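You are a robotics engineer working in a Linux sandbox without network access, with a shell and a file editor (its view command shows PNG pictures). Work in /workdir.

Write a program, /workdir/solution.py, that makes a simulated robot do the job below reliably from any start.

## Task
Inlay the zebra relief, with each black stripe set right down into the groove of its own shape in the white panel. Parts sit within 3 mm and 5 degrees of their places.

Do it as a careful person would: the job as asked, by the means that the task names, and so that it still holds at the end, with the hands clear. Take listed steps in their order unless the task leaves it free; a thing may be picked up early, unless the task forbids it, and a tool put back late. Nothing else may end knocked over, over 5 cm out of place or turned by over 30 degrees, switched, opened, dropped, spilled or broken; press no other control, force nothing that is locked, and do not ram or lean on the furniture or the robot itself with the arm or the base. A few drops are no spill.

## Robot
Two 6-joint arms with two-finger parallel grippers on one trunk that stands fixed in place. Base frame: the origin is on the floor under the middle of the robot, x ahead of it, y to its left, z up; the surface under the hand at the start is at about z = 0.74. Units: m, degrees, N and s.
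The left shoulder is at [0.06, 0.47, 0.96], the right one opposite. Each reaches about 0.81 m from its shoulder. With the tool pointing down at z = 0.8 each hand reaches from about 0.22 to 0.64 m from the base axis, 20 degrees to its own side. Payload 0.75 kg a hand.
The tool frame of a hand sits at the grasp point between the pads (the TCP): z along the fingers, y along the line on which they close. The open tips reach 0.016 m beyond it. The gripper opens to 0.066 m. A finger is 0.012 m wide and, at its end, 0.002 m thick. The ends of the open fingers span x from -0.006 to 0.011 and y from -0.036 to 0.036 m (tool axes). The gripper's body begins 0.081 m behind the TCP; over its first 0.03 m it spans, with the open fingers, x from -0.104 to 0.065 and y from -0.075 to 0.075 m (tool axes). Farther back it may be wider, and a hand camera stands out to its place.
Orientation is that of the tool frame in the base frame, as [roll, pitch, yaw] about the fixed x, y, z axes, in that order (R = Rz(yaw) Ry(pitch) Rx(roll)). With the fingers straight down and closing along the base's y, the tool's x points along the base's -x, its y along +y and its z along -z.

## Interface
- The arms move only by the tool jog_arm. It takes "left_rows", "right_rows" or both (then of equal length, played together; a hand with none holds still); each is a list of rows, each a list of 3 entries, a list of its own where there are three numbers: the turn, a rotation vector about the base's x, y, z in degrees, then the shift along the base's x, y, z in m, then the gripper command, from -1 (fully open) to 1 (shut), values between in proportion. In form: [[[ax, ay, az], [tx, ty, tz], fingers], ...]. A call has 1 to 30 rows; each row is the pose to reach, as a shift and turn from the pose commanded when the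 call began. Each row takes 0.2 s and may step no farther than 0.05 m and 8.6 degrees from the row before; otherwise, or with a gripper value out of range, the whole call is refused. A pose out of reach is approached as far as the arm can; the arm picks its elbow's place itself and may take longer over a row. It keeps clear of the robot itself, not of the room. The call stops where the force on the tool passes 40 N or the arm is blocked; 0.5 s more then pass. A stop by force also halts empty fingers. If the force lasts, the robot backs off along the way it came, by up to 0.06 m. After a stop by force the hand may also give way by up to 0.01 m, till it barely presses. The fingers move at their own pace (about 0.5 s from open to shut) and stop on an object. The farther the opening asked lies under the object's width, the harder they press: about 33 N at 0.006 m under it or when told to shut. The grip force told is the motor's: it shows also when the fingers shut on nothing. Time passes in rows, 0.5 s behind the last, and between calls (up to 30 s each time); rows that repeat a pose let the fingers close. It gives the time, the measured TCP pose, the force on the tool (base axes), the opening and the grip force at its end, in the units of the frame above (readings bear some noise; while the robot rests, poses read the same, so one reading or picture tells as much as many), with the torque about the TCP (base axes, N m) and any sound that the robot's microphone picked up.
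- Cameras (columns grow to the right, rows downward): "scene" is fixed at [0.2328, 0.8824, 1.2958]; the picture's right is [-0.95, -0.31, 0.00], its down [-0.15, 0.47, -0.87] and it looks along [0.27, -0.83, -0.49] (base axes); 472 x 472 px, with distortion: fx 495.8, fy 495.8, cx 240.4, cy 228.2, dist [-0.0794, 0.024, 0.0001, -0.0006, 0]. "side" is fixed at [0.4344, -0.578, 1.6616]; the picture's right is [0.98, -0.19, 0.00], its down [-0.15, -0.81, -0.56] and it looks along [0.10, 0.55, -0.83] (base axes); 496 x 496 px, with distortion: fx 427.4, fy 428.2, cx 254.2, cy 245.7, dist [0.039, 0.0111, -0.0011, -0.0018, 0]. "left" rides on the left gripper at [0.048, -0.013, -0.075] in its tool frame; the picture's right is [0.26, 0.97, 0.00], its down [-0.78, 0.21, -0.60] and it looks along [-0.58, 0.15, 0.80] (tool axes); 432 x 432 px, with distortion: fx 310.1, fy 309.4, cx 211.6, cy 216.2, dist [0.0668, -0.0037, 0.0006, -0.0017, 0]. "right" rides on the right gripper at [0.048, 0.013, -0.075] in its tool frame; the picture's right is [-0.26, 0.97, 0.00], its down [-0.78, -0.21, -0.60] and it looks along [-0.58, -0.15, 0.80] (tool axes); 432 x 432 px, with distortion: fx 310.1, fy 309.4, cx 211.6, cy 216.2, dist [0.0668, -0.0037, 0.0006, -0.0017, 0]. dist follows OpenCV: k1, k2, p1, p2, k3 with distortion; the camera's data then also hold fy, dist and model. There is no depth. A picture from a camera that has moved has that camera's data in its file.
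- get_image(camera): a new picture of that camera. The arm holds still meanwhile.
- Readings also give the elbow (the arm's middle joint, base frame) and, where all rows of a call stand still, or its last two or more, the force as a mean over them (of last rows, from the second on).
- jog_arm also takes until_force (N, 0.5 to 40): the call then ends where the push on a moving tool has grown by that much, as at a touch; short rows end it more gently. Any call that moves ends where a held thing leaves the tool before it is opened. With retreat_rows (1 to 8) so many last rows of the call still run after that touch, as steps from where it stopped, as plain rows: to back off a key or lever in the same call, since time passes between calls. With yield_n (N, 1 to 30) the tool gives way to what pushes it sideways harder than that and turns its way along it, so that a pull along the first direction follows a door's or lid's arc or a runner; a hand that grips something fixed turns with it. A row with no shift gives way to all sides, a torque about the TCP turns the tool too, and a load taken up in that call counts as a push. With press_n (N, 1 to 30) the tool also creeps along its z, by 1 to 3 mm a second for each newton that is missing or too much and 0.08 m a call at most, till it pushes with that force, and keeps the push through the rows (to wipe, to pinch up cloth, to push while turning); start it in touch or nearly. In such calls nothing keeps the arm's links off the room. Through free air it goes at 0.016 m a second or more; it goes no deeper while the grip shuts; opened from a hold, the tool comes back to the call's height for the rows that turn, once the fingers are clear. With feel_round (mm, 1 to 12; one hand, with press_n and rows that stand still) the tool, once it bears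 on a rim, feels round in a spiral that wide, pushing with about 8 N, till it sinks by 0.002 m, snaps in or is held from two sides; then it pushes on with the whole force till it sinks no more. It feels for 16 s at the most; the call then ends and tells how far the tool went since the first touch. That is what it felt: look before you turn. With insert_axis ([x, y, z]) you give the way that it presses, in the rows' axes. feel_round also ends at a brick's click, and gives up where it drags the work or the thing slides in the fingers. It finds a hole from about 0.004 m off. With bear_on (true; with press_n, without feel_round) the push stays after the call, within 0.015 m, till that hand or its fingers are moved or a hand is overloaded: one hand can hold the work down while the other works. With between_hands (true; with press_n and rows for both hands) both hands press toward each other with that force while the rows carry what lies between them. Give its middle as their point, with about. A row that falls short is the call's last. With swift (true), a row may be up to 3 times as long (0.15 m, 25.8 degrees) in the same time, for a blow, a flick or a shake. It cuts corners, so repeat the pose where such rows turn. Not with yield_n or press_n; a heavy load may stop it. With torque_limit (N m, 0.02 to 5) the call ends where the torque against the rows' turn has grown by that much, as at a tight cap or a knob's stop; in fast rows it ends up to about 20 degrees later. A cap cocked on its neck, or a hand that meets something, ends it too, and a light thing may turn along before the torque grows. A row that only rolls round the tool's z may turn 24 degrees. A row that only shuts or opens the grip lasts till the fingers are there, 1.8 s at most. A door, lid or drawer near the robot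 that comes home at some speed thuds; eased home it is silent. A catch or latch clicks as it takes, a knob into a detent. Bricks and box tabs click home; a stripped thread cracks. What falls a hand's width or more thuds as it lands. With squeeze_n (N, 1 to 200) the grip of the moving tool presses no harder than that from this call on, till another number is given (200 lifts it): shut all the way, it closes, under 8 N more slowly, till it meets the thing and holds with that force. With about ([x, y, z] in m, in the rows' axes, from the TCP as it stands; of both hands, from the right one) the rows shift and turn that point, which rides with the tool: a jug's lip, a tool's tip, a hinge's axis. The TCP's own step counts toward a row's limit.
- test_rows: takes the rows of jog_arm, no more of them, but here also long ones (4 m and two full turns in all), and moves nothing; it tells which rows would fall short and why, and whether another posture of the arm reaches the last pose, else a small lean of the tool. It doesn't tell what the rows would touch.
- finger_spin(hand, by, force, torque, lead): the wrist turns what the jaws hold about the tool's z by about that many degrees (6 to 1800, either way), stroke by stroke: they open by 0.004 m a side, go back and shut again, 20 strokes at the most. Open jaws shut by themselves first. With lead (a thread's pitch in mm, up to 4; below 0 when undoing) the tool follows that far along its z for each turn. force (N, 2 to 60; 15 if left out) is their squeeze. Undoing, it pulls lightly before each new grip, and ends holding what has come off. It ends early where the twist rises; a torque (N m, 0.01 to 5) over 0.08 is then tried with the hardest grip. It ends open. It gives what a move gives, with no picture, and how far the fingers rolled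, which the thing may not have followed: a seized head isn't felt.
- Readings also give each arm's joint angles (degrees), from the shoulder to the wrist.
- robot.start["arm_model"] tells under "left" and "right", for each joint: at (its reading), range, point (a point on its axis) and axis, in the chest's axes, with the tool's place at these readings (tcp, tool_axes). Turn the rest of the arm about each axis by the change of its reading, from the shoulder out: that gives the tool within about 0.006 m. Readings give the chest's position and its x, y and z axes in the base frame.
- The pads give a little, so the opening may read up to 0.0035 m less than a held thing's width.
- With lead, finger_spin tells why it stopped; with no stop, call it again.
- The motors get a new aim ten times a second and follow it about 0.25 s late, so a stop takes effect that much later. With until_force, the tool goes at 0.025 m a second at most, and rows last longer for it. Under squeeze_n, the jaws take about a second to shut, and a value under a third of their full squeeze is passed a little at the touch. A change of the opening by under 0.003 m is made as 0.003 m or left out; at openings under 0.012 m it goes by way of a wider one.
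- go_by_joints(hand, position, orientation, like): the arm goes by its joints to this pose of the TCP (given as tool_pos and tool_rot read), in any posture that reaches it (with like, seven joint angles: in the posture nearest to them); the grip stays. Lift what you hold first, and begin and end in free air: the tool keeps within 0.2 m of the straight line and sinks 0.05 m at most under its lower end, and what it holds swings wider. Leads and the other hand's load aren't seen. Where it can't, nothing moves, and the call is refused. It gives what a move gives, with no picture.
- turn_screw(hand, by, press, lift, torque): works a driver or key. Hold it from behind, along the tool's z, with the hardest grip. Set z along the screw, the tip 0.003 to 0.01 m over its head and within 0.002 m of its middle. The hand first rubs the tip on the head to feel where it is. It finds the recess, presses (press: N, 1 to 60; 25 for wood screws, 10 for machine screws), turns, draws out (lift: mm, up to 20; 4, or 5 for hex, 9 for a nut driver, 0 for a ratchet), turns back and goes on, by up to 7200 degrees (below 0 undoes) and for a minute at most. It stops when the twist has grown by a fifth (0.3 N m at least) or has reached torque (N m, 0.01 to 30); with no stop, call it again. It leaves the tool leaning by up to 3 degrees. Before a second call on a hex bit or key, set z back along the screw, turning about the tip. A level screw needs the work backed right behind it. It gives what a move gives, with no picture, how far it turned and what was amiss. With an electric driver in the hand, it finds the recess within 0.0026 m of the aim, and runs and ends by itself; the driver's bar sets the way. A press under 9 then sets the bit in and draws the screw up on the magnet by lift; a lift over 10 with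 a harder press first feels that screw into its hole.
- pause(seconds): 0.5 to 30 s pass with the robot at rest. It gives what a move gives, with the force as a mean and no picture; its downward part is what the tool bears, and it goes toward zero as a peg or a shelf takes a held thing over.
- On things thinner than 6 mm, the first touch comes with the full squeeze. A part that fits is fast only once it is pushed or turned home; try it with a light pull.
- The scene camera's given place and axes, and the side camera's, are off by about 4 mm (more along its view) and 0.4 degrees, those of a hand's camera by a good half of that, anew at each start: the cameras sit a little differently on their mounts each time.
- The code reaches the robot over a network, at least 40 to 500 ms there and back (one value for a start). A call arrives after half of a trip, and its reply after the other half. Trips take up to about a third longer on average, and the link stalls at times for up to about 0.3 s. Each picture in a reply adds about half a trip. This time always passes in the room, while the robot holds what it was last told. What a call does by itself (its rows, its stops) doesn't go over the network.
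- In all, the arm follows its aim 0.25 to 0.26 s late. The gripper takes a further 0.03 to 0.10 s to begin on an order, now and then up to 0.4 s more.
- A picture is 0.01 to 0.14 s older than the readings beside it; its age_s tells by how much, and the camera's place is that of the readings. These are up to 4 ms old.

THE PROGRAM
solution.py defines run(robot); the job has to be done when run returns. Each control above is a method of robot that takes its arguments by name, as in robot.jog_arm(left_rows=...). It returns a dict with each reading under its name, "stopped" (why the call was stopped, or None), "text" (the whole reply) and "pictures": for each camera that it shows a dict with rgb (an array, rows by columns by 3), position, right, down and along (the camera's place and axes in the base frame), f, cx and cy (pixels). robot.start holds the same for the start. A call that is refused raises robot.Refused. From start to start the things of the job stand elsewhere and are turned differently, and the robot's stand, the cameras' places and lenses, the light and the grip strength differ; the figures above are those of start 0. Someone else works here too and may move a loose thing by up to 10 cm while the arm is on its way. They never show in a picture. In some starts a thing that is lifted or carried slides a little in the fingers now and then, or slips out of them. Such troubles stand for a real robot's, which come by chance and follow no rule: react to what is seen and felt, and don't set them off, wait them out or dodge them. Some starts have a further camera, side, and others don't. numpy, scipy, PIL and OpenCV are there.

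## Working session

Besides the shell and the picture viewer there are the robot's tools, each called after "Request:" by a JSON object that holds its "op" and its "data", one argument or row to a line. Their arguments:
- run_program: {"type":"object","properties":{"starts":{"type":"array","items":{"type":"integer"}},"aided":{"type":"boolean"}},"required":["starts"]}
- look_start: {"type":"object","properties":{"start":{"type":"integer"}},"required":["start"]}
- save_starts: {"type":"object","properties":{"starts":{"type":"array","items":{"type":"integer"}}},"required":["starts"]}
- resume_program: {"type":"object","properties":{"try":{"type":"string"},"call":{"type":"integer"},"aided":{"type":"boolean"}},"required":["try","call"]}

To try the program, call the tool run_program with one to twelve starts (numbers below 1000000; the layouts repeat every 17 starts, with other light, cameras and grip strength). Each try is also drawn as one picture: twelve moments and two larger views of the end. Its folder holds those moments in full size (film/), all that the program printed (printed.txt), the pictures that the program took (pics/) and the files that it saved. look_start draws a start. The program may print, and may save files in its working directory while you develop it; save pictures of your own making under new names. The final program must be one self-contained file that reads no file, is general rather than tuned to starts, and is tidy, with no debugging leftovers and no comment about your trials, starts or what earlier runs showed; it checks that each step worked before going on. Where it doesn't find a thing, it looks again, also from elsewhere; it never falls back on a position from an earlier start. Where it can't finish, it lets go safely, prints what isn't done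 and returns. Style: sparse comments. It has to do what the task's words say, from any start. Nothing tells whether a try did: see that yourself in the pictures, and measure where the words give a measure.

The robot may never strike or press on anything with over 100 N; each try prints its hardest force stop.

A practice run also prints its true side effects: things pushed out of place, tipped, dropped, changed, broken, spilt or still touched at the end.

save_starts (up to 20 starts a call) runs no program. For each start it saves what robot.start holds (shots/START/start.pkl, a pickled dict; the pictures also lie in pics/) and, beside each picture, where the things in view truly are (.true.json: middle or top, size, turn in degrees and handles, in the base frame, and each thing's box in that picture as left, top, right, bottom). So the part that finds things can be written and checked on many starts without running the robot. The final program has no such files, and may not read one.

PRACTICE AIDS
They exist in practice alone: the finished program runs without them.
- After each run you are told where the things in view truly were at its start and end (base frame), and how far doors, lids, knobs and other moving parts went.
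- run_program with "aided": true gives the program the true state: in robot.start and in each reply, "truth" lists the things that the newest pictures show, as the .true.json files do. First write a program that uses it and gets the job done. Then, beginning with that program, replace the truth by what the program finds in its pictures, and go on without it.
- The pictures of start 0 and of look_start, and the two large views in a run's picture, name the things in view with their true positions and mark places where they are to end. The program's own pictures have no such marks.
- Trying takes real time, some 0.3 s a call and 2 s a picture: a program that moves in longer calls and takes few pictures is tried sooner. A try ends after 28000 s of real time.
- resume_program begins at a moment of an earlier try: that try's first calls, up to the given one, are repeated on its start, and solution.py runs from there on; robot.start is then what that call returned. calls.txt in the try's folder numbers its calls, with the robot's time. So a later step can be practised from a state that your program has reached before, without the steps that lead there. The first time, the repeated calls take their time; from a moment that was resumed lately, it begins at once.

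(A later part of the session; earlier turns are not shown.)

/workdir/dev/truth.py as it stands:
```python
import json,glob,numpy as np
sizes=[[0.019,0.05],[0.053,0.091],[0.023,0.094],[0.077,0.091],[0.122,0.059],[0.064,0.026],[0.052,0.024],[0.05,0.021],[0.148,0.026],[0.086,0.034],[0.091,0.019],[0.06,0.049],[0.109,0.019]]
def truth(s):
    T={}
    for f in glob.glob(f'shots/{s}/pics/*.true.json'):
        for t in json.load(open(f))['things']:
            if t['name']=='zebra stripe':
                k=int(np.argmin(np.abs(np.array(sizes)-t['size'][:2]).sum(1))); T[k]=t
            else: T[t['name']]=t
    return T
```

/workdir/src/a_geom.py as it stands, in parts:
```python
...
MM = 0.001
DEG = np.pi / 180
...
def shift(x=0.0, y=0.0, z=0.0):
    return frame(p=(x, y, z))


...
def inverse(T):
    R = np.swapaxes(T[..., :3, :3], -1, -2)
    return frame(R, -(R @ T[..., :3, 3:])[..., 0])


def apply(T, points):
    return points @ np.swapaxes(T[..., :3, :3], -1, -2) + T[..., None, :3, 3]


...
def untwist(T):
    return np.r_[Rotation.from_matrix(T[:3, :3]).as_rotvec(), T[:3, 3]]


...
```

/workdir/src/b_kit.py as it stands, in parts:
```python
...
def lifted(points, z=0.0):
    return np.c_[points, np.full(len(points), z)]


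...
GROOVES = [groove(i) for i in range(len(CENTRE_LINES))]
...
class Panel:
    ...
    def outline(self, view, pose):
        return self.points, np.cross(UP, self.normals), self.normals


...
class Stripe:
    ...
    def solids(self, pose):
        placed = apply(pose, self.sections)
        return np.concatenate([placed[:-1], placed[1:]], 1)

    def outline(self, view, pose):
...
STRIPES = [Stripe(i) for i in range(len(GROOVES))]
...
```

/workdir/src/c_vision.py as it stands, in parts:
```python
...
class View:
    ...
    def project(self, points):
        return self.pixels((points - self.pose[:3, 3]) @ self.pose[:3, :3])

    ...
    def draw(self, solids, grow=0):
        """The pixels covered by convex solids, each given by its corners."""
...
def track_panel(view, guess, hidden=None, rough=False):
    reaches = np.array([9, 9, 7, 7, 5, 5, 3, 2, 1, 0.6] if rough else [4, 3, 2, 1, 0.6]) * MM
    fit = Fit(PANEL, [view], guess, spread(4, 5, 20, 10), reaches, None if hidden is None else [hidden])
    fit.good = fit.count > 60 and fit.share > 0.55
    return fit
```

```bash
cd /workdir && cat dev/x3.py dev/base.py build.py dev/plot.py dev/lay.py; ls runs runs/010_start3
```

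```text
def calibrate(arm,P):
    s=SIGN[arm.side]; S=[]; V=[]
    for r,az,z,yaw,lean,tilt in [(.33,50,.95,0,-15,0),(.47,40,.86,-60,-20,10),(.52,60,.84,50,-10,-12),(.52,30,.86,-110,-5,0),(.6,45,.82,0,25,0),(.55,50,.84,120,-15,12)]:
        p=shoulder(arm.side)+r*np.array([np.cos(az*DEG),s*np.sin(az*DEG),0]); p[2]=z
        T=downward(p,s*(az-yaw)*DEG,lean*DEG,s*tilt*DEG)
        if not arm.reaches(T): print('skip',arm.model.joints(T)/DEG); continue
        arm.go(T); v=arm.look()
        f=track_panel(v,P,rough=True)
        if not f.good: f=max((track_panel(v,g,rough=True) for g in panel_guesses(v,np.arange(-9,10,3)*DEG)),key=lambda f:f.count)
        if f.good:
            S.append((v.q,P@inverse(f.pose)@v.pose)); w=arm.model.learn(S)/MM
    print(w,arm.model.values/np.r_[[DEG]*9,[MM]*3,[DEG]*3,[MM]*3])
U=np.array([DEG]*3+[MM]*3)
def err(arm,T): return np.r_[Rotation.from_matrix(arm.tool[:3,:3]@T[:3,:3].T).as_rotvec()/DEG,(arm.tool-T)[:3,3]/MM]
SIZES=[[0.019,0.05],[0.053,0.091],[0.023,0.094],[0.077,0.091],[0.122,0.059],[0.064,0.026],[0.052,0.024],[0.05,0.021],[0.148,0.026],[0.086,0.034],[0.091,0.019],[0.06,0.049],[0.109,0.019]]
def truth(reply):
    T={}
    for t in reply['truth']:
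        if t['name']=='zebra stripe':
            k=int(np.argmin(np.abs(np.array(SIZES)-t['size'][:2]).sum(1)))
            T[k]=flat(*t['centre'][:2],(t['yaw']+90)*DEG,TABLE)@shift(*-(GROOVES[k].max(0)+GROOVES[k].min(0))/2)@shift(*STRIPES[k].centre)
    return T
def grasp(k,flip):
    line=np.reshape(CENTRE_LINES[k],(-1,2))*MM-STRIPES[k].centre[:2]; mid=(line[1:]+line[:-1])/2; i=norm(mid).argmin(); d=line[i+1]-line[i]
    return downward(np.r_[mid[i],.006+.016],np.arctan2(d[1],d[0])+flip*np.pi)@shift(-.0023)
def snap(a,tag,k):
    v=a.look(); LOG.append((tag,k,v.__dict__)); return v
def run(robot):
    P=shift(*[t['centre'] for t in robot.start['truth'] if 'panel' in t['name']][0])@shift(z=.011); X=truth(robot.start)
    A={k:Arm(robot,k) for k in SIGN}; park=lambda k:downward([.28,-.42*SIGN[k],1.0],0)
    A['right'].go(park('right')); a=A['left']; calibrate(a,P); done={}
    for k in (7,9,1,0,8):
        seat=P@shift(*STRIPES[k].centre)@shift(z=-.004)
        G=[g for g in (grasp(k,0),grasp(k,1)) if a.reaches(X[k]@g) and a.reaches(seat@g)]
        if not G: print('no grasp',k); continue
        g=min(G,key=lambda g:norm(((seat@g@shift(.04))-P)[:2,3]/PANEL_HALF))
        a.go(shift(z=.02)@a.tool); a.grip=-1; a.go(shift(z=.05)@X[k]@g); v=snap(a,'hover',k)
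        f=Fit(STRIPES[k],[v],X[k],spread(.3,3,3,.5),np.array([3,2,1.5,1,.7])*MM); print(k,'hover',f.count,f.share,untwist(inverse(X[k])@f.pose)/U); x=f.pose
        a.set_opening(.034); a.go(shift(z=.015)@x@g,15*MM); v2=snap(a,'low',k)
        f=Fit(STRIPES[k],[v,v2],x,spread(.3,3,3,.5),np.array([1.5,1,.7])*MM); print(k,'low',f.count,f.share,untwist(inverse(x)@f.pose)/U); x=f.pose
        a.go(x@g,6*MM); print(' at',err(a,x@g)); t0=a.tool; snap(a,'at',k)
        a.set_opening(0); print(' closed',err(a,x@g),a.opening,a.reply['left_gripper_force']); held=inverse(t0)@x; snap(a,'closed',k)
        a.go(shift(z=.055)@a.tool,15*MM); a.go(shift(z=.03)@seat@inverse(held),20*MM); v=snap(a,'over',k)
        f=Fit(STRIPES[k],[v],v.tool@held,spread(1,2,1,.5),np.array([3,2,1.5,1,.7])*MM); h2=inverse(v.tool)@f.pose
        print(' in hand',f.count,f.share,untwist(inverse(held)@h2)/U,np.sqrt(np.diag(np.linalg.inv(f.information)))/U); held=h2
        hid=v.hand|v.draw(np.vstack([STRIPES[j].solids(p) for j,p in {**done,k:v.tool@held}.items()]),2)
        f=track_panel(v,P,hid); print(' panel',f.count,f.share,untwist(inverse(P@shift(*STRIPES[k].centre))@f.pose@shift(*STRIPES[k].centre))/U)
        T=seat@inverse(held)
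        for attempt in range(6):
            a.go(shift(z=.012)@T,10*MM); a.go(shift(z=.006)@T,3*MM); e0=untwist(inverse(seat)@a.tool@held)/U
            a.go(shift(z=-.002)@T,3*MM,True); e=untwist(inverse(seat)@a.tool@held)/U; print('  try',e0,e,a.reply['left_wrist_force'])
            if e[5]<1.5: break
        snap(a,'down',k)
        a.set_opening(a.opening+.008); print('  opened',untwist(inverse(seat)@a.tool@held)/U); a.go(shift(z=.04)@T,8*MM); a.set_opening(.066); snap(a,'after',k); done[k]=seat
    for y in (-150,-110,-60,-20,30,80,130):
        for p,l in (([.45,.15,.82],0),([.43,.10,.81],-20 if y<0 else 20)):
            T=downward(p,y*DEG,l*DEG)
            if a.reaches(T): a.go(T); snap(a,'model',-1)
    pickle.dump((P,LOG),open('log.pkl','wb'))
import sys,time,pickle,os,glob,json; sys.path.insert(0,'dev')
exec(''.join(open(f).read() for f in sorted(glob.glob('src/[a-z]_*.py'))))
from mont import mont
from truth import truth
np.set_printoptions(suppress=True,linewidth=220,precision=2)
def mount(side):
    s=SIGN[side]; R=np.array([[-.256*s,.967,0],[-.776,-.205*s,-.596],[-.576,-.153*s,.803]]).T; u,_,v=np.linalg.svd(R)
    return frame(u@v,[.0477,.0127*s,-.0751])
def calviews(run):
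    f=f'dev/cv_{run}.pkl'
    P,log=pickle.load(open(f'runs/{run}/log.pkl','rb')); D=pickle.load(open('dev/k1.pkl','rb')); V=[]
    for side in SIGN:
        c=Calibration(side,mount(side)); c.learn([(joints(side,o['read']),o['P']@o['cam']) for o in D[run,side]])
        for l in log:
            if l['kind']=='pic' and l['side']==side:
                v=View(l['pic']); v.q=joints(side,v.pose@inverse(mount(side))); t=c.tool(v.q); v.pose=t@c.mount; v.side=side
                v.hand=v.draw([apply(t,f) for f in fingers(0.066)],5); V.append(v)
    return shift(*P),V
def truepose(t,k):
    return flat(*t['centre'][:2],(t['yaw']+90)*DEG,TABLE)@shift(*-(GROOVES[k].max(0)+GROOVES[k].min(0))/2)
import sys,glob
mode=sys.argv[1]; extra=sys.argv[2:]
files=sorted(glob.glob('src/[a-z]_*.py'))
s=''.join(open(f).read() for f in files)
if mode=='final':
    s=''.join(l for l in s.splitlines(True) if '#DBG' not in l)
else:
    s=s.replace('import cv2\n','import cv2, pickle, time\nLOG=[]\nimport numpy as np\nnp.set_printoptions(suppress=True,linewidth=200,precision=2)\n',1)
    s+=''.join(open(f).read() for f in extra)
open('solution.py','w').write(s); compile(s,'solution.py','exec'); print(len(s.splitlines()),'lines')
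import cv2,numpy as np
COL=[(200,0,0),(0,140,0),(0,0,220),(0,160,200),(180,0,180),(160,160,0),(0,0,0)]
def plot(series,title='',w=560,h=330,dots=True):
    im=np.full((h,w,3),255,np.uint8)
    X=np.concatenate([s[0] for s in series]); Y=np.concatenate([s[1] for s in series])
    x0,x1,y0,y1=X.min(),X.max()+1e-9,Y.min(),Y.max()+1e-9
    f=lambda x,y:np.c_[45+(np.asarray(x)-x0)/(x1-x0)*(w-55),h-22-(np.asarray(y)-y0)/(y1-y0)*(h-42)]
    for t in np.linspace(0,1,5):
        p=f([x0+t*(x1-x0)],[y0+t*(y1-y0)])[0].astype(int)
        cv2.line(im,(p[0],18),(p[0],h-22),(225,)*3); cv2.line(im,(45,p[1]),(w-10,p[1]),(225,)*3)
        cv2.putText(im,'%.3g'%(x0+t*(x1-x0)),(p[0]-15,h-6),0,0.38,(0,0,0)); cv2.putText(im,'%.3g'%(y0+t*(y1-y0)),(1,p[1]+4),0,0.38,(0,0,0))
    for i,s in enumerate(series):
        p=f(s[0],s[1]); cv2.polylines(im,[(p*16).astype(np.int32)],False,COL[i%7],1,cv2.LINE_AA,4)
        if dots:
            for q in p: cv2.circle(im,tuple(q.astype(int)),2,COL[i%7],-1)
    cv2.putText(im,title,(50,13),0,0.45,(0,0,0)); return im
def grid(ims,path,cols=3):
    ims=list(ims)
    while len(ims)%cols: ims.append(np.full_like(ims[0],255))
    cv2.imwrite(path,np.vstack([np.hstack(ims[i:i+cols]) for i in range(0,len(ims),cols)]))
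import sys; sys.path.insert(0,'dev')
import numpy as np, cv2, pickle
from truth import truth
from kin import Rz
g,nodes=pickle.load(open('dev/m5.pkl','rb'))
def outline(nodes,g):
    t=np.gradient(nodes,axis=0); t/=np.linalg.norm(t,axis=1,keepdims=True); n=np.c_[-t[:,1],t[:,0]]
    h=np.linspace(g[0],g[1],len(nodes))
    c=np.vstack([nodes[0]-t[0]*g[4],nodes[0]-t[0]*g[2],nodes,nodes[-1]+t[-1]*g[6],nodes[-1]+t[-1]*g[8]])
    h=np.r_[g[5],g[3],h,g[7],g[9]]; n=np.vstack([n[0],n[0],n,n[-1],n[-1]])
    return np.vstack([c-h[:,None]*n,(c+h[:,None]*n)[::-1]])
O=[outline(n,g)/1000 for n in nodes]
S=480
def px(P): P=np.asarray(P); return np.c_[(0.56-P[:,1])*S,(0.86-P[:,0])*S]
ims=[]
for s in range(17):
    T=truth(s); im=np.full((int(0.66*S),int(1.14*S),3),235,np.uint8)
    for sy in (0.47,-0.47):
        c=px([[0.06,sy]])[0]; cv2.circle(im,tuple(c.astype(int)),int(0.59*S),(180,180,255),1)
    for k,t in T.items():
        R=Rz(np.radians(t['yaw']+90))[:2,:2]
        if isinstance(k,int):
            o=O[k]-(O[k].max(0)+O[k].min(0))/2
            cv2.fillPoly(im,[(px(o@R.T+t['centre'][:2])*16).astype(np.int32)],(0,0,0),cv2.LINE_AA,4)
            cv2.putText(im,str(k),tuple((px([t['centre'][:2]])[0]+[6,-4]).astype(int)),0,0.4,(0,0,255))
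        else:
            b=np.array([[1,1],[1,-1],[-1,-1],[-1,1]])*np.array(t['size'][:2])[::-1]/2
            cv2.polylines(im,[px(b@R.T+t['centre'][:2]).astype(np.int32)],True,(200,0,0) if 'panel' in k else (0,150,0))
            if 'panel' in k:
                for o in O: cv2.polylines(im,[px(o+t['centre'][:2]).astype(np.int32)],True,(100,150,200))
    cv2.putText(im,str(s),(5,18),0,0.6,(0,0,0),2); cv2.rectangle(im,(0,0),(im.shape[1]-1,im.shape[0]-1),(0,0,0))
    ims.append(im)
    if s==0: print({k:(t['centre'],t['size'],t['yaw']) for k,t in T.items() if not isinstance(k,int)})
ims.append(ims[0]*0)
cv2.imwrite('view/t.png',np.vstack([np.hstack(ims[i:i+3]) for i in range(0,18,3)]))
runs:
002_start7
003_start7
004_start7
006_start7
007_start7
008_start3
008_start7
009_start3
010_start3

runs/010_start3:
calls.txt
film
film.png
log.pkl
pics
printed.txt
solution.py
```

```bash
cd /workdir && cat runs/010_start3/printed.txt; cat dev/mont.py; cat > dev/v10.py <<'EOF'
from base import *
P,LOG=pickle.load(open('runs/010_start3/log.pkl','rb'))
ims=[];labs=[]
for tag,k,d in LOG:
    print(tag,k,end='; ')
    if k in (9,7,-1):
        im=d['rgb'].astype(np.uint8)[...,::-1].copy(); cv2.putText(im,f'{tag} {k}',(5,15),0,.5,(0,0,255),1); ims.append(im)
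print(len(ims))
ims=ims[7:]
while len(ims)%4: ims.append(ims[0]*0)
cv2.imwrite('view/t.png',np.vstack([np.hstack(ims[i:i+4]) for i in range(0,len(ims),4)]))
EOF
python dev/v10.py
```

```text
0.1468275303950818 [-0.17  0.07  0.08  0.48  1.25  2.28 -0.02  0.03  0.01  4.92  0.86  1.64 -0.02  0.14 -0.02 -1.03  1.51  1.87]
7 hover 60 0.7792207792207793 [ 0.01 -0.   -0.15  0.05  0.11  0.12]
7 low 113 0.7483443708609272 [ 0.02  0.02  0.1   0.03 -0.19  0.29]
 at [ 0.18  0.53 -0.23 -1.18  1.59 -1.29]
 closed [ 0.18  0.43 -0.23 -0.48  1.39 -1.1 ] 0.0128 32.7
 in hand 13 0.43333333333333335 [-0.1  -0.02 -0.89 -0.48  0.75  0.05] [0.99 1.   1.2  0.34 0.37 0.5 ]
 panel 164 1.0 [ 0.06  0.03 -0.01 -0.26  0.25 -0.12]
  try [-0.41 -0.26  0.23  0.92 -1.98  7.69] [-0.26 -0.43  0.04  1.76 -1.2   3.67] [-7.7, 5.2, 13.4]
  try [-0.29 -0.33  0.13  2.53 -1.44  9.48] [-0.37 -0.45 -0.26  1.65 -0.54  3.87] [-1.6, 2.2, 9.9]
  try [-0.38 -0.36  0.33  1.36 -1.77  9.28] [-0.38 -0.36  0.04  0.24 -1.05  3.68] [0.2, -0.2, 12.0]
  try [-0.24 -0.52 -0.06  1.9  -0.9   9.56] [-0.44 -0.17  0.24  0.77 -1.    3.51] [-1.2, -0.4, 11.8]
  try [-0.07 -0.38  0.03  1.34 -0.34  8.97] [-0.13 -0.5   0.04  1.49 -1.24  3.56] [2.3, -1.0, 12.6]
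  try [-0.05 -0.06  0.03  0.62 -0.55  7.31] [-0.19 -0.31  0.04  1.81 -1.18  3.88] [-0.1, -0.6, 12.2]
  opened [-0.26 -0.43  0.04  1.76 -1.09 -0.33]
9 hover 88 0.8979591836734694 [-0.02  0.03 -0.54  0.01  0.35 -0.  ]
9 low 172 0.8865979381443299 [-0.04  0.09 -0.17 -0.03 -0.14 -0.11]
 at [-0.09 -0.06 -0.21  0.11 -0.27 -0.24]
 closed [-0.06  0.03 -0.11 -0.59 -0.17 -1.03] 0.0128 32.3
 in hand 21 0.7 [-0.02 -0.04 -0.64 -0.67 -0.24  0.04] [0.96 0.89 0.93 0.29 0.7  0.49]
 panel 109 0.9819819819819819 [-0.14  0.05  0.07 -0.17  0.28 -0.21]
  try [ 0.04 -0.11  0.02  0.21 -1.24  5.84] [-0.45 -0.06  0.43  0.61 -1.16  1.78] [5.4, -6.1, 12.7]
  try [ 0.01 -0.31 -0.18  1.26  0.54  7.83] [-0.04 -0.    0.13 -0.54  0.92 -1.23] [2.1, 0.2, 7.6]
  opened [-0.04  0.1   0.02 -1.09  0.72 -1.22]
1 hover 122 0.9312977099236641 [-0.06 -0.01 -0.09  0.79  0.22  0.51]
1 low 229 0.8609022556390977 [-0.11  0.04  0.18  0.06  0.03  0.32]
 at [-0.14 -0.08  0.05  0.59 -0.03  0.19]
 closed [-0.14 -0.18  0.05  0.79 -0.02 -0.22] 0.0124 33.2
 in hand 47 0.7833333333333333 [ 0.43 -0.19  0.61 -0.01 -0.51 -0.04] [0.84 0.54 0.46 0.21 0.28 0.47]
 panel 138 0.9928057553956835 [ 0.08  0.13 -0.08  0.8  -0.15 -0.35]
  try [-0.18 -0.26 -0.44  1.59 -1.55  8.03] [-0.06 -0.29  0.37  0.96 -0.19 -0.25] [5.0, -3.7, 6.2]
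  opened [-0.22 -0.14  0.47  0.18 -0.86 -0.77]
0 hover 73 0.9012345679012346 [-0.   -0.01  0.49  0.5   0.2  -0.01]
0 low 136 0.85 [-0.    0.01 -0.16 -0.17  0.04 -0.19]
 at [-0.15 -0.29  0.11  0.87 -0.28  0.51]
 closed [-0.15 -0.29  0.11  0.97 -0.38  0.21] 0.0137 33.0
 in hand 26 0.8125 [ 0.14 -0.2  -0.35  0.47 -0.14 -0.02] [0.84 0.87 1.02 0.2  0.3  0.49]
 panel 82 0.9879518072289156 [-0.01  0.28 -0.02  0.8  -0.23 -0.19]
  try [-0.2  -0.58  0.25  1.41 -0.78  5.67] [-0.07  0.14  0.25  0.41  0.06 -1.59] [-26.3, 16.1, 3.8]
  opened [ 0.11  0.36  0.25  0.22  0.63 -2.44]
no grasp 8
import cv2,numpy as np
def mont(ims,path,cols=5,size=400,labels=None):
    out=[]
    for i,im in enumerate(ims):
        im=cv2.resize(im,(size,int(size*im.shape[0]/im.shape[1])),interpolation=cv2.INTER_AREA if size<im.shape[1] else cv2.INTER_CUBIC).copy()
        if im.ndim==2: im=cv2.cvtColor(im,cv2.COLOR_GRAY2BGR)
        cv2.putText(im,str(labels[i] if labels is not None else i),(5,18),0,0.55,(0,255,255),2)
        out.append(im)
    while len(out)%cols: out.append(np.zeros_like(out[0]))
    cv2.imwrite(path,np.vstack([np.hstack(out[i:i+cols]) for i in range(0,len(out),cols)]))
hover 7; low 7; at 7; closed 7; over 7; down 7; after 7; hover 9; low 9; at 9; closed 9; over 9; down 9; after 9; hover 1; low 1; at 1; closed 1; over 1; down 1; after 1; hover 0; low 0; at 0; closed 0; over 0; down 0; after 0; model -1; model -1; model -1; model -1; model -1; model -1; model -1; model -1; model -1; model -1; model -1; model -1; model -1; 27
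```

View /workdir/view/t.png

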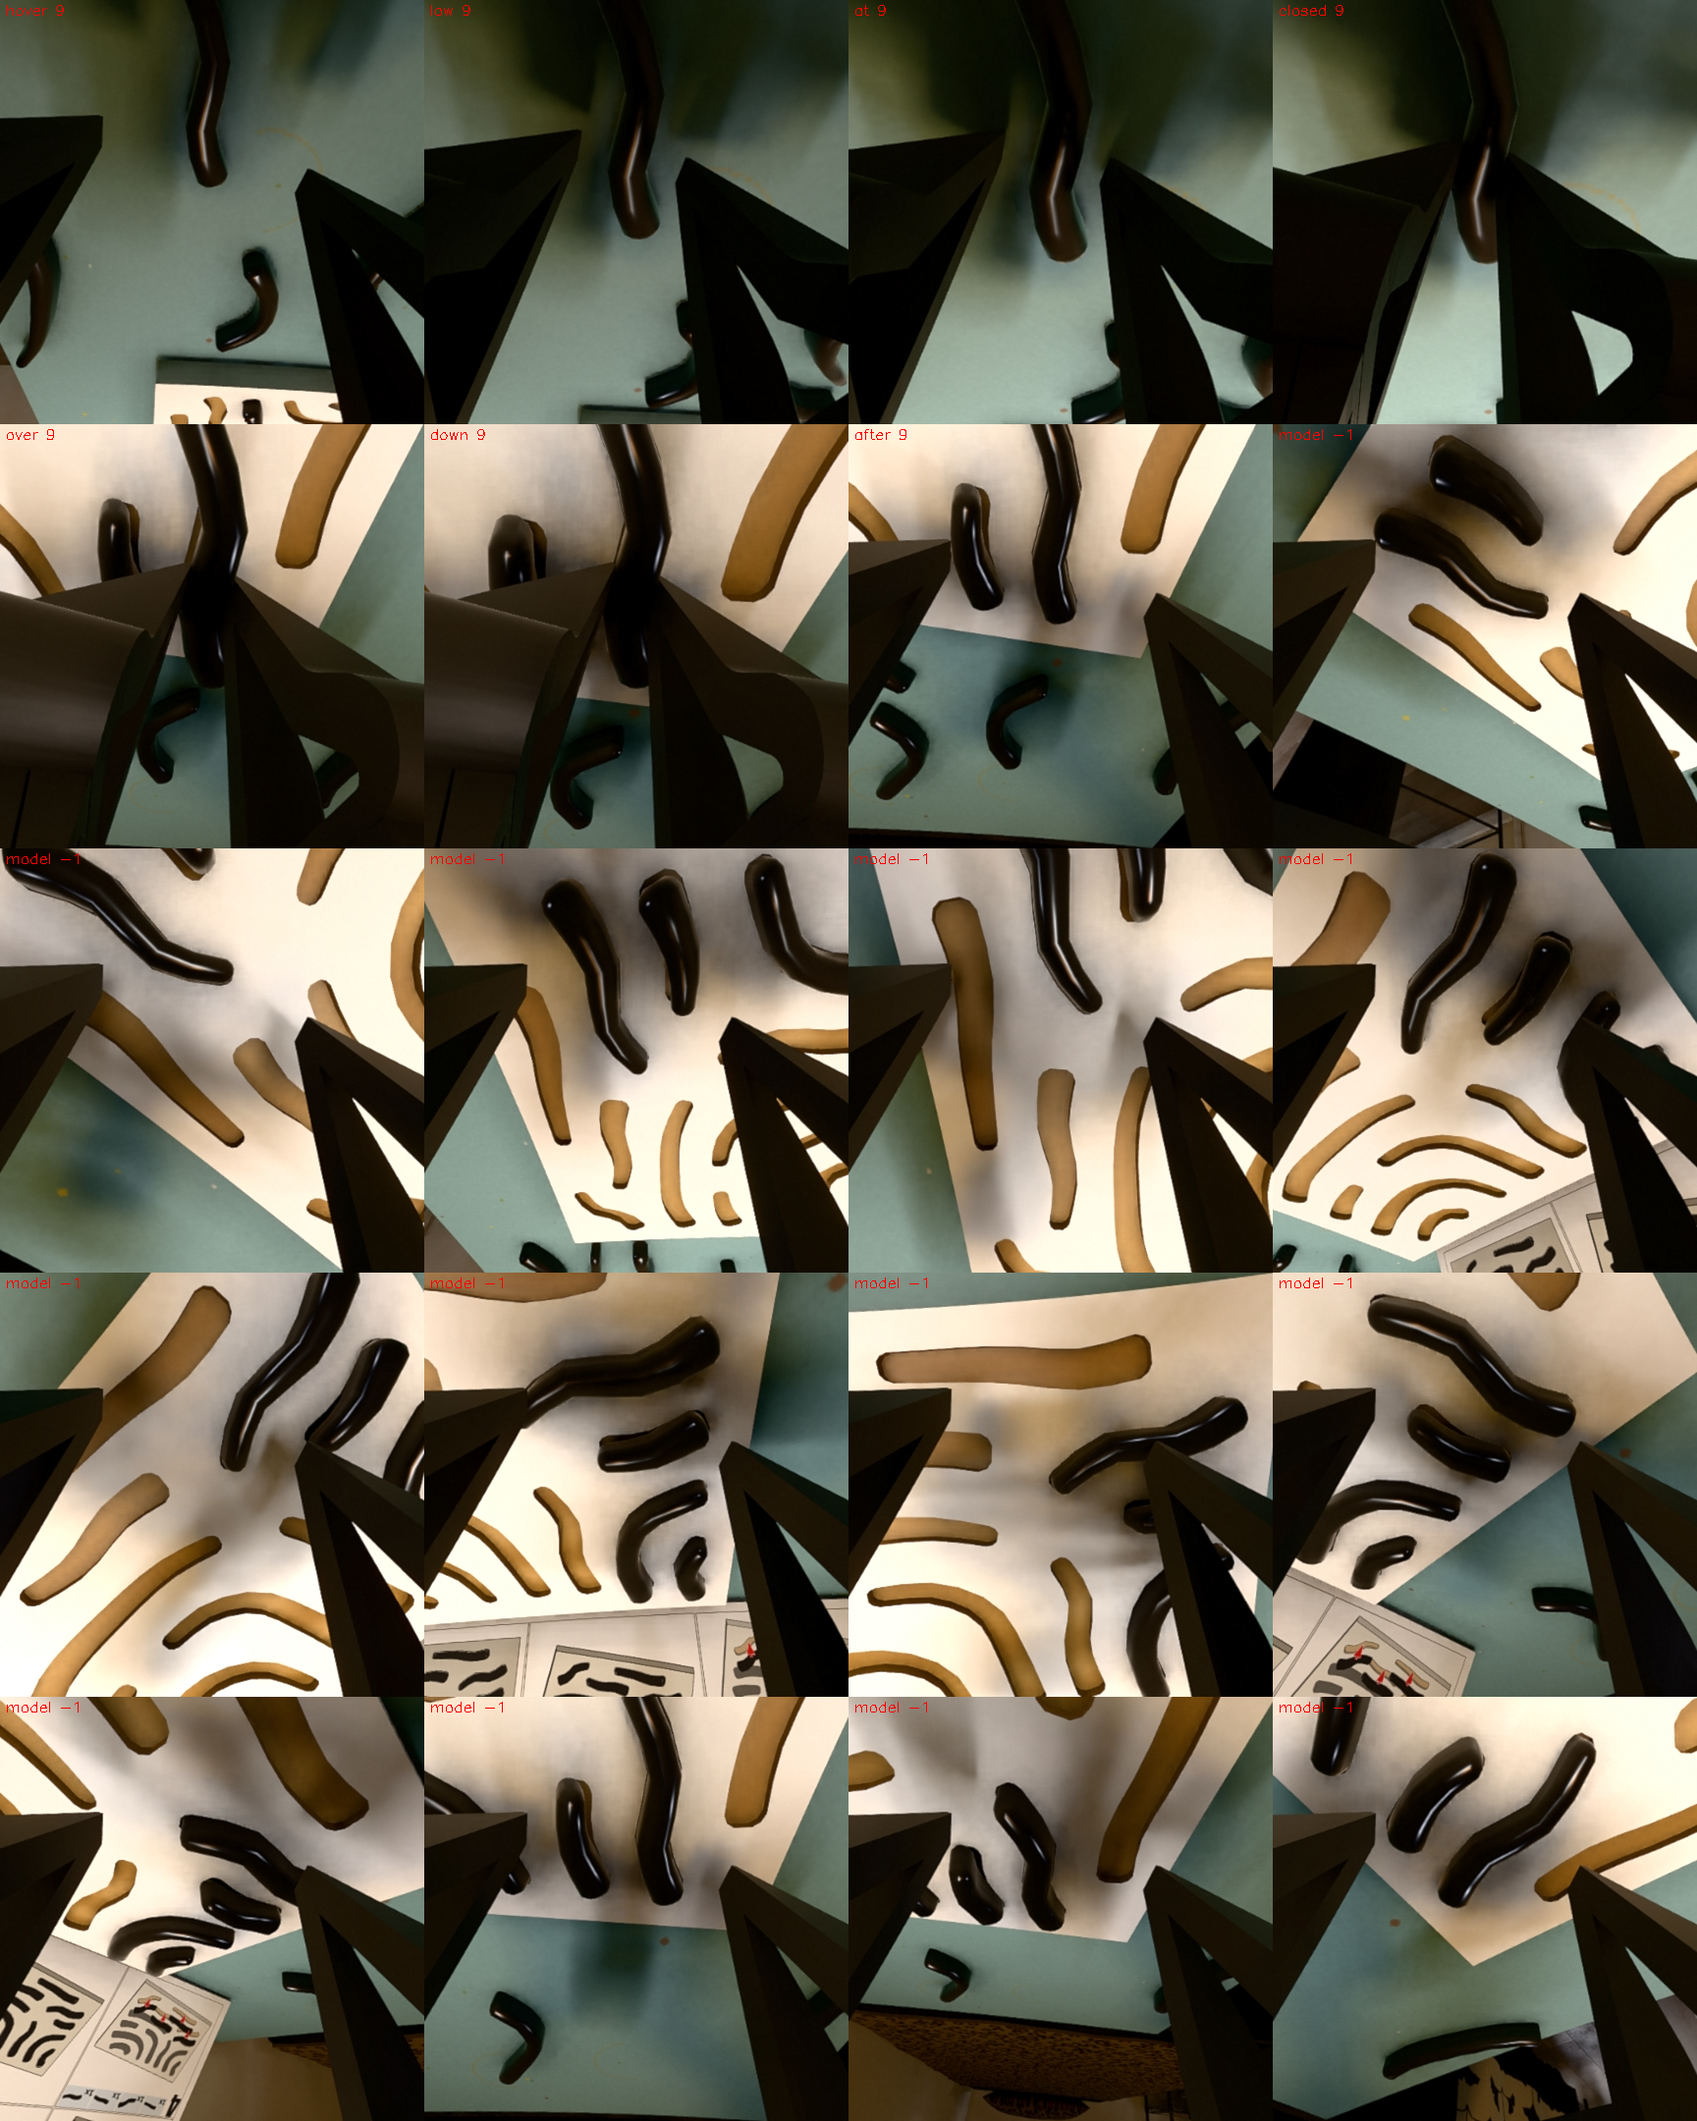

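```bash
cd /workdir && cat > dev/sh1.py <<'EOF'
from base import *
P,LOG=pickle.load(open('runs/010_start3/log.pkl','rb'))
def mk(d):
    v=View.__new__(View); v.__dict__.update(d); return v
V=[mk(d) for tag,k,d in LOG if tag=='model']
X={k:P@shift(*STRIPES[k].centre)@shift(z=-.005) for k in (9,1,0,7)}
for v in V:
    hid=v.hand|v.draw(np.vstack([STRIPES[j].solids(p) for j,p in X.items()]),4)
    f=track_panel(v,P,hid); print(f.count,f.share,untwist(inverse(P)@f.pose)/np.r_[[DEG]*3,[MM]*3])
    v.pose=P@inverse(f.pose)@v.pose
pickle.dump((P,[v.__dict__ for v in V]),open('dev/sh1.pkl','wb'))
ims=[]
for i in (2,5,6,7,11,12):
    v=V[i]; Z=4
    im=cv2.resize((255*(v.rgb/255)**.6).astype(np.uint8)[...,::-1],None,fx=Z,fy=Z,interpolation=cv2.INTER_CUBIC)
    for k,x in X.items():
        if k==7: continue
        p=v.project(apply(x,STRIPES[k].outline(v,x)[0]))
        for q in p: cv2.circle(im,tuple(np.round((q+.5)*Z-.5).astype(int)),1,(0,0,255),-1)
        p=v.project(apply(P,lifted(GROOVES[k])))
        cv2.polylines(im,[np.round((p+.5)*Z-.5).astype(np.int32)],True,(0,200,0),1)
    c=np.clip((v.project(X[9][:3,3])*Z).astype(int),[330,450],[432*Z-330,432*Z-450])
    ims.append(im[c[1]-450:c[1]+450,c[0]-330:c[0]+330])
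cv2.imwrite('view/t.png',np.vstack([np.hstack(ims[:3]),np.hstack(ims[3:])]))
EOF
python dev/sh1.py
```

```text
267 0.9638989169675091 [-0.06 -0.04 -0.03  0.44 -0.29  0.26]
274 0.9927536231884058 [-0.18 -0.16 -0.08  0.16 -0.21  0.2 ]
587 0.9982993197278912 [ 0.    0.   -0.08  0.35 -0.2   0.17]
372 0.986737400530504 [-0.08 -0.08 -0.09  0.3  -0.32  0.09]
717 0.9862448418156808 [ 0.05 -0.   -0.1   0.59 -0.18 -0.04]
432 0.9976905311778291 [ 0.01 -0.08 -0.07  0.43 -0.13 -0.15]
298 0.9966555183946488 [ 0.04  0.05 -0.12  0.13  0.01  0.14]
419 0.995249406175772 [ 0.1  -0.08 -0.07  0.28 -0.22 -0.19]
92 1.0 [-0.01  0.1  -0.05  0.22  0.11  0.03]
203 0.9712918660287081 [-0.05  0.04 -0.15  0.14 -0.25  0.  ]
107 0.981651376146789 [ 0.15  0.05 -0.1  -0.04  0.14 -0.39]
147 1.0 [-0.07  0.   -0.11  0.14 -0.04 -0.07]
119 0.9153846153846154 [ 0.04 -0.04 -0.13  0.06 -0.19  0.22]
```

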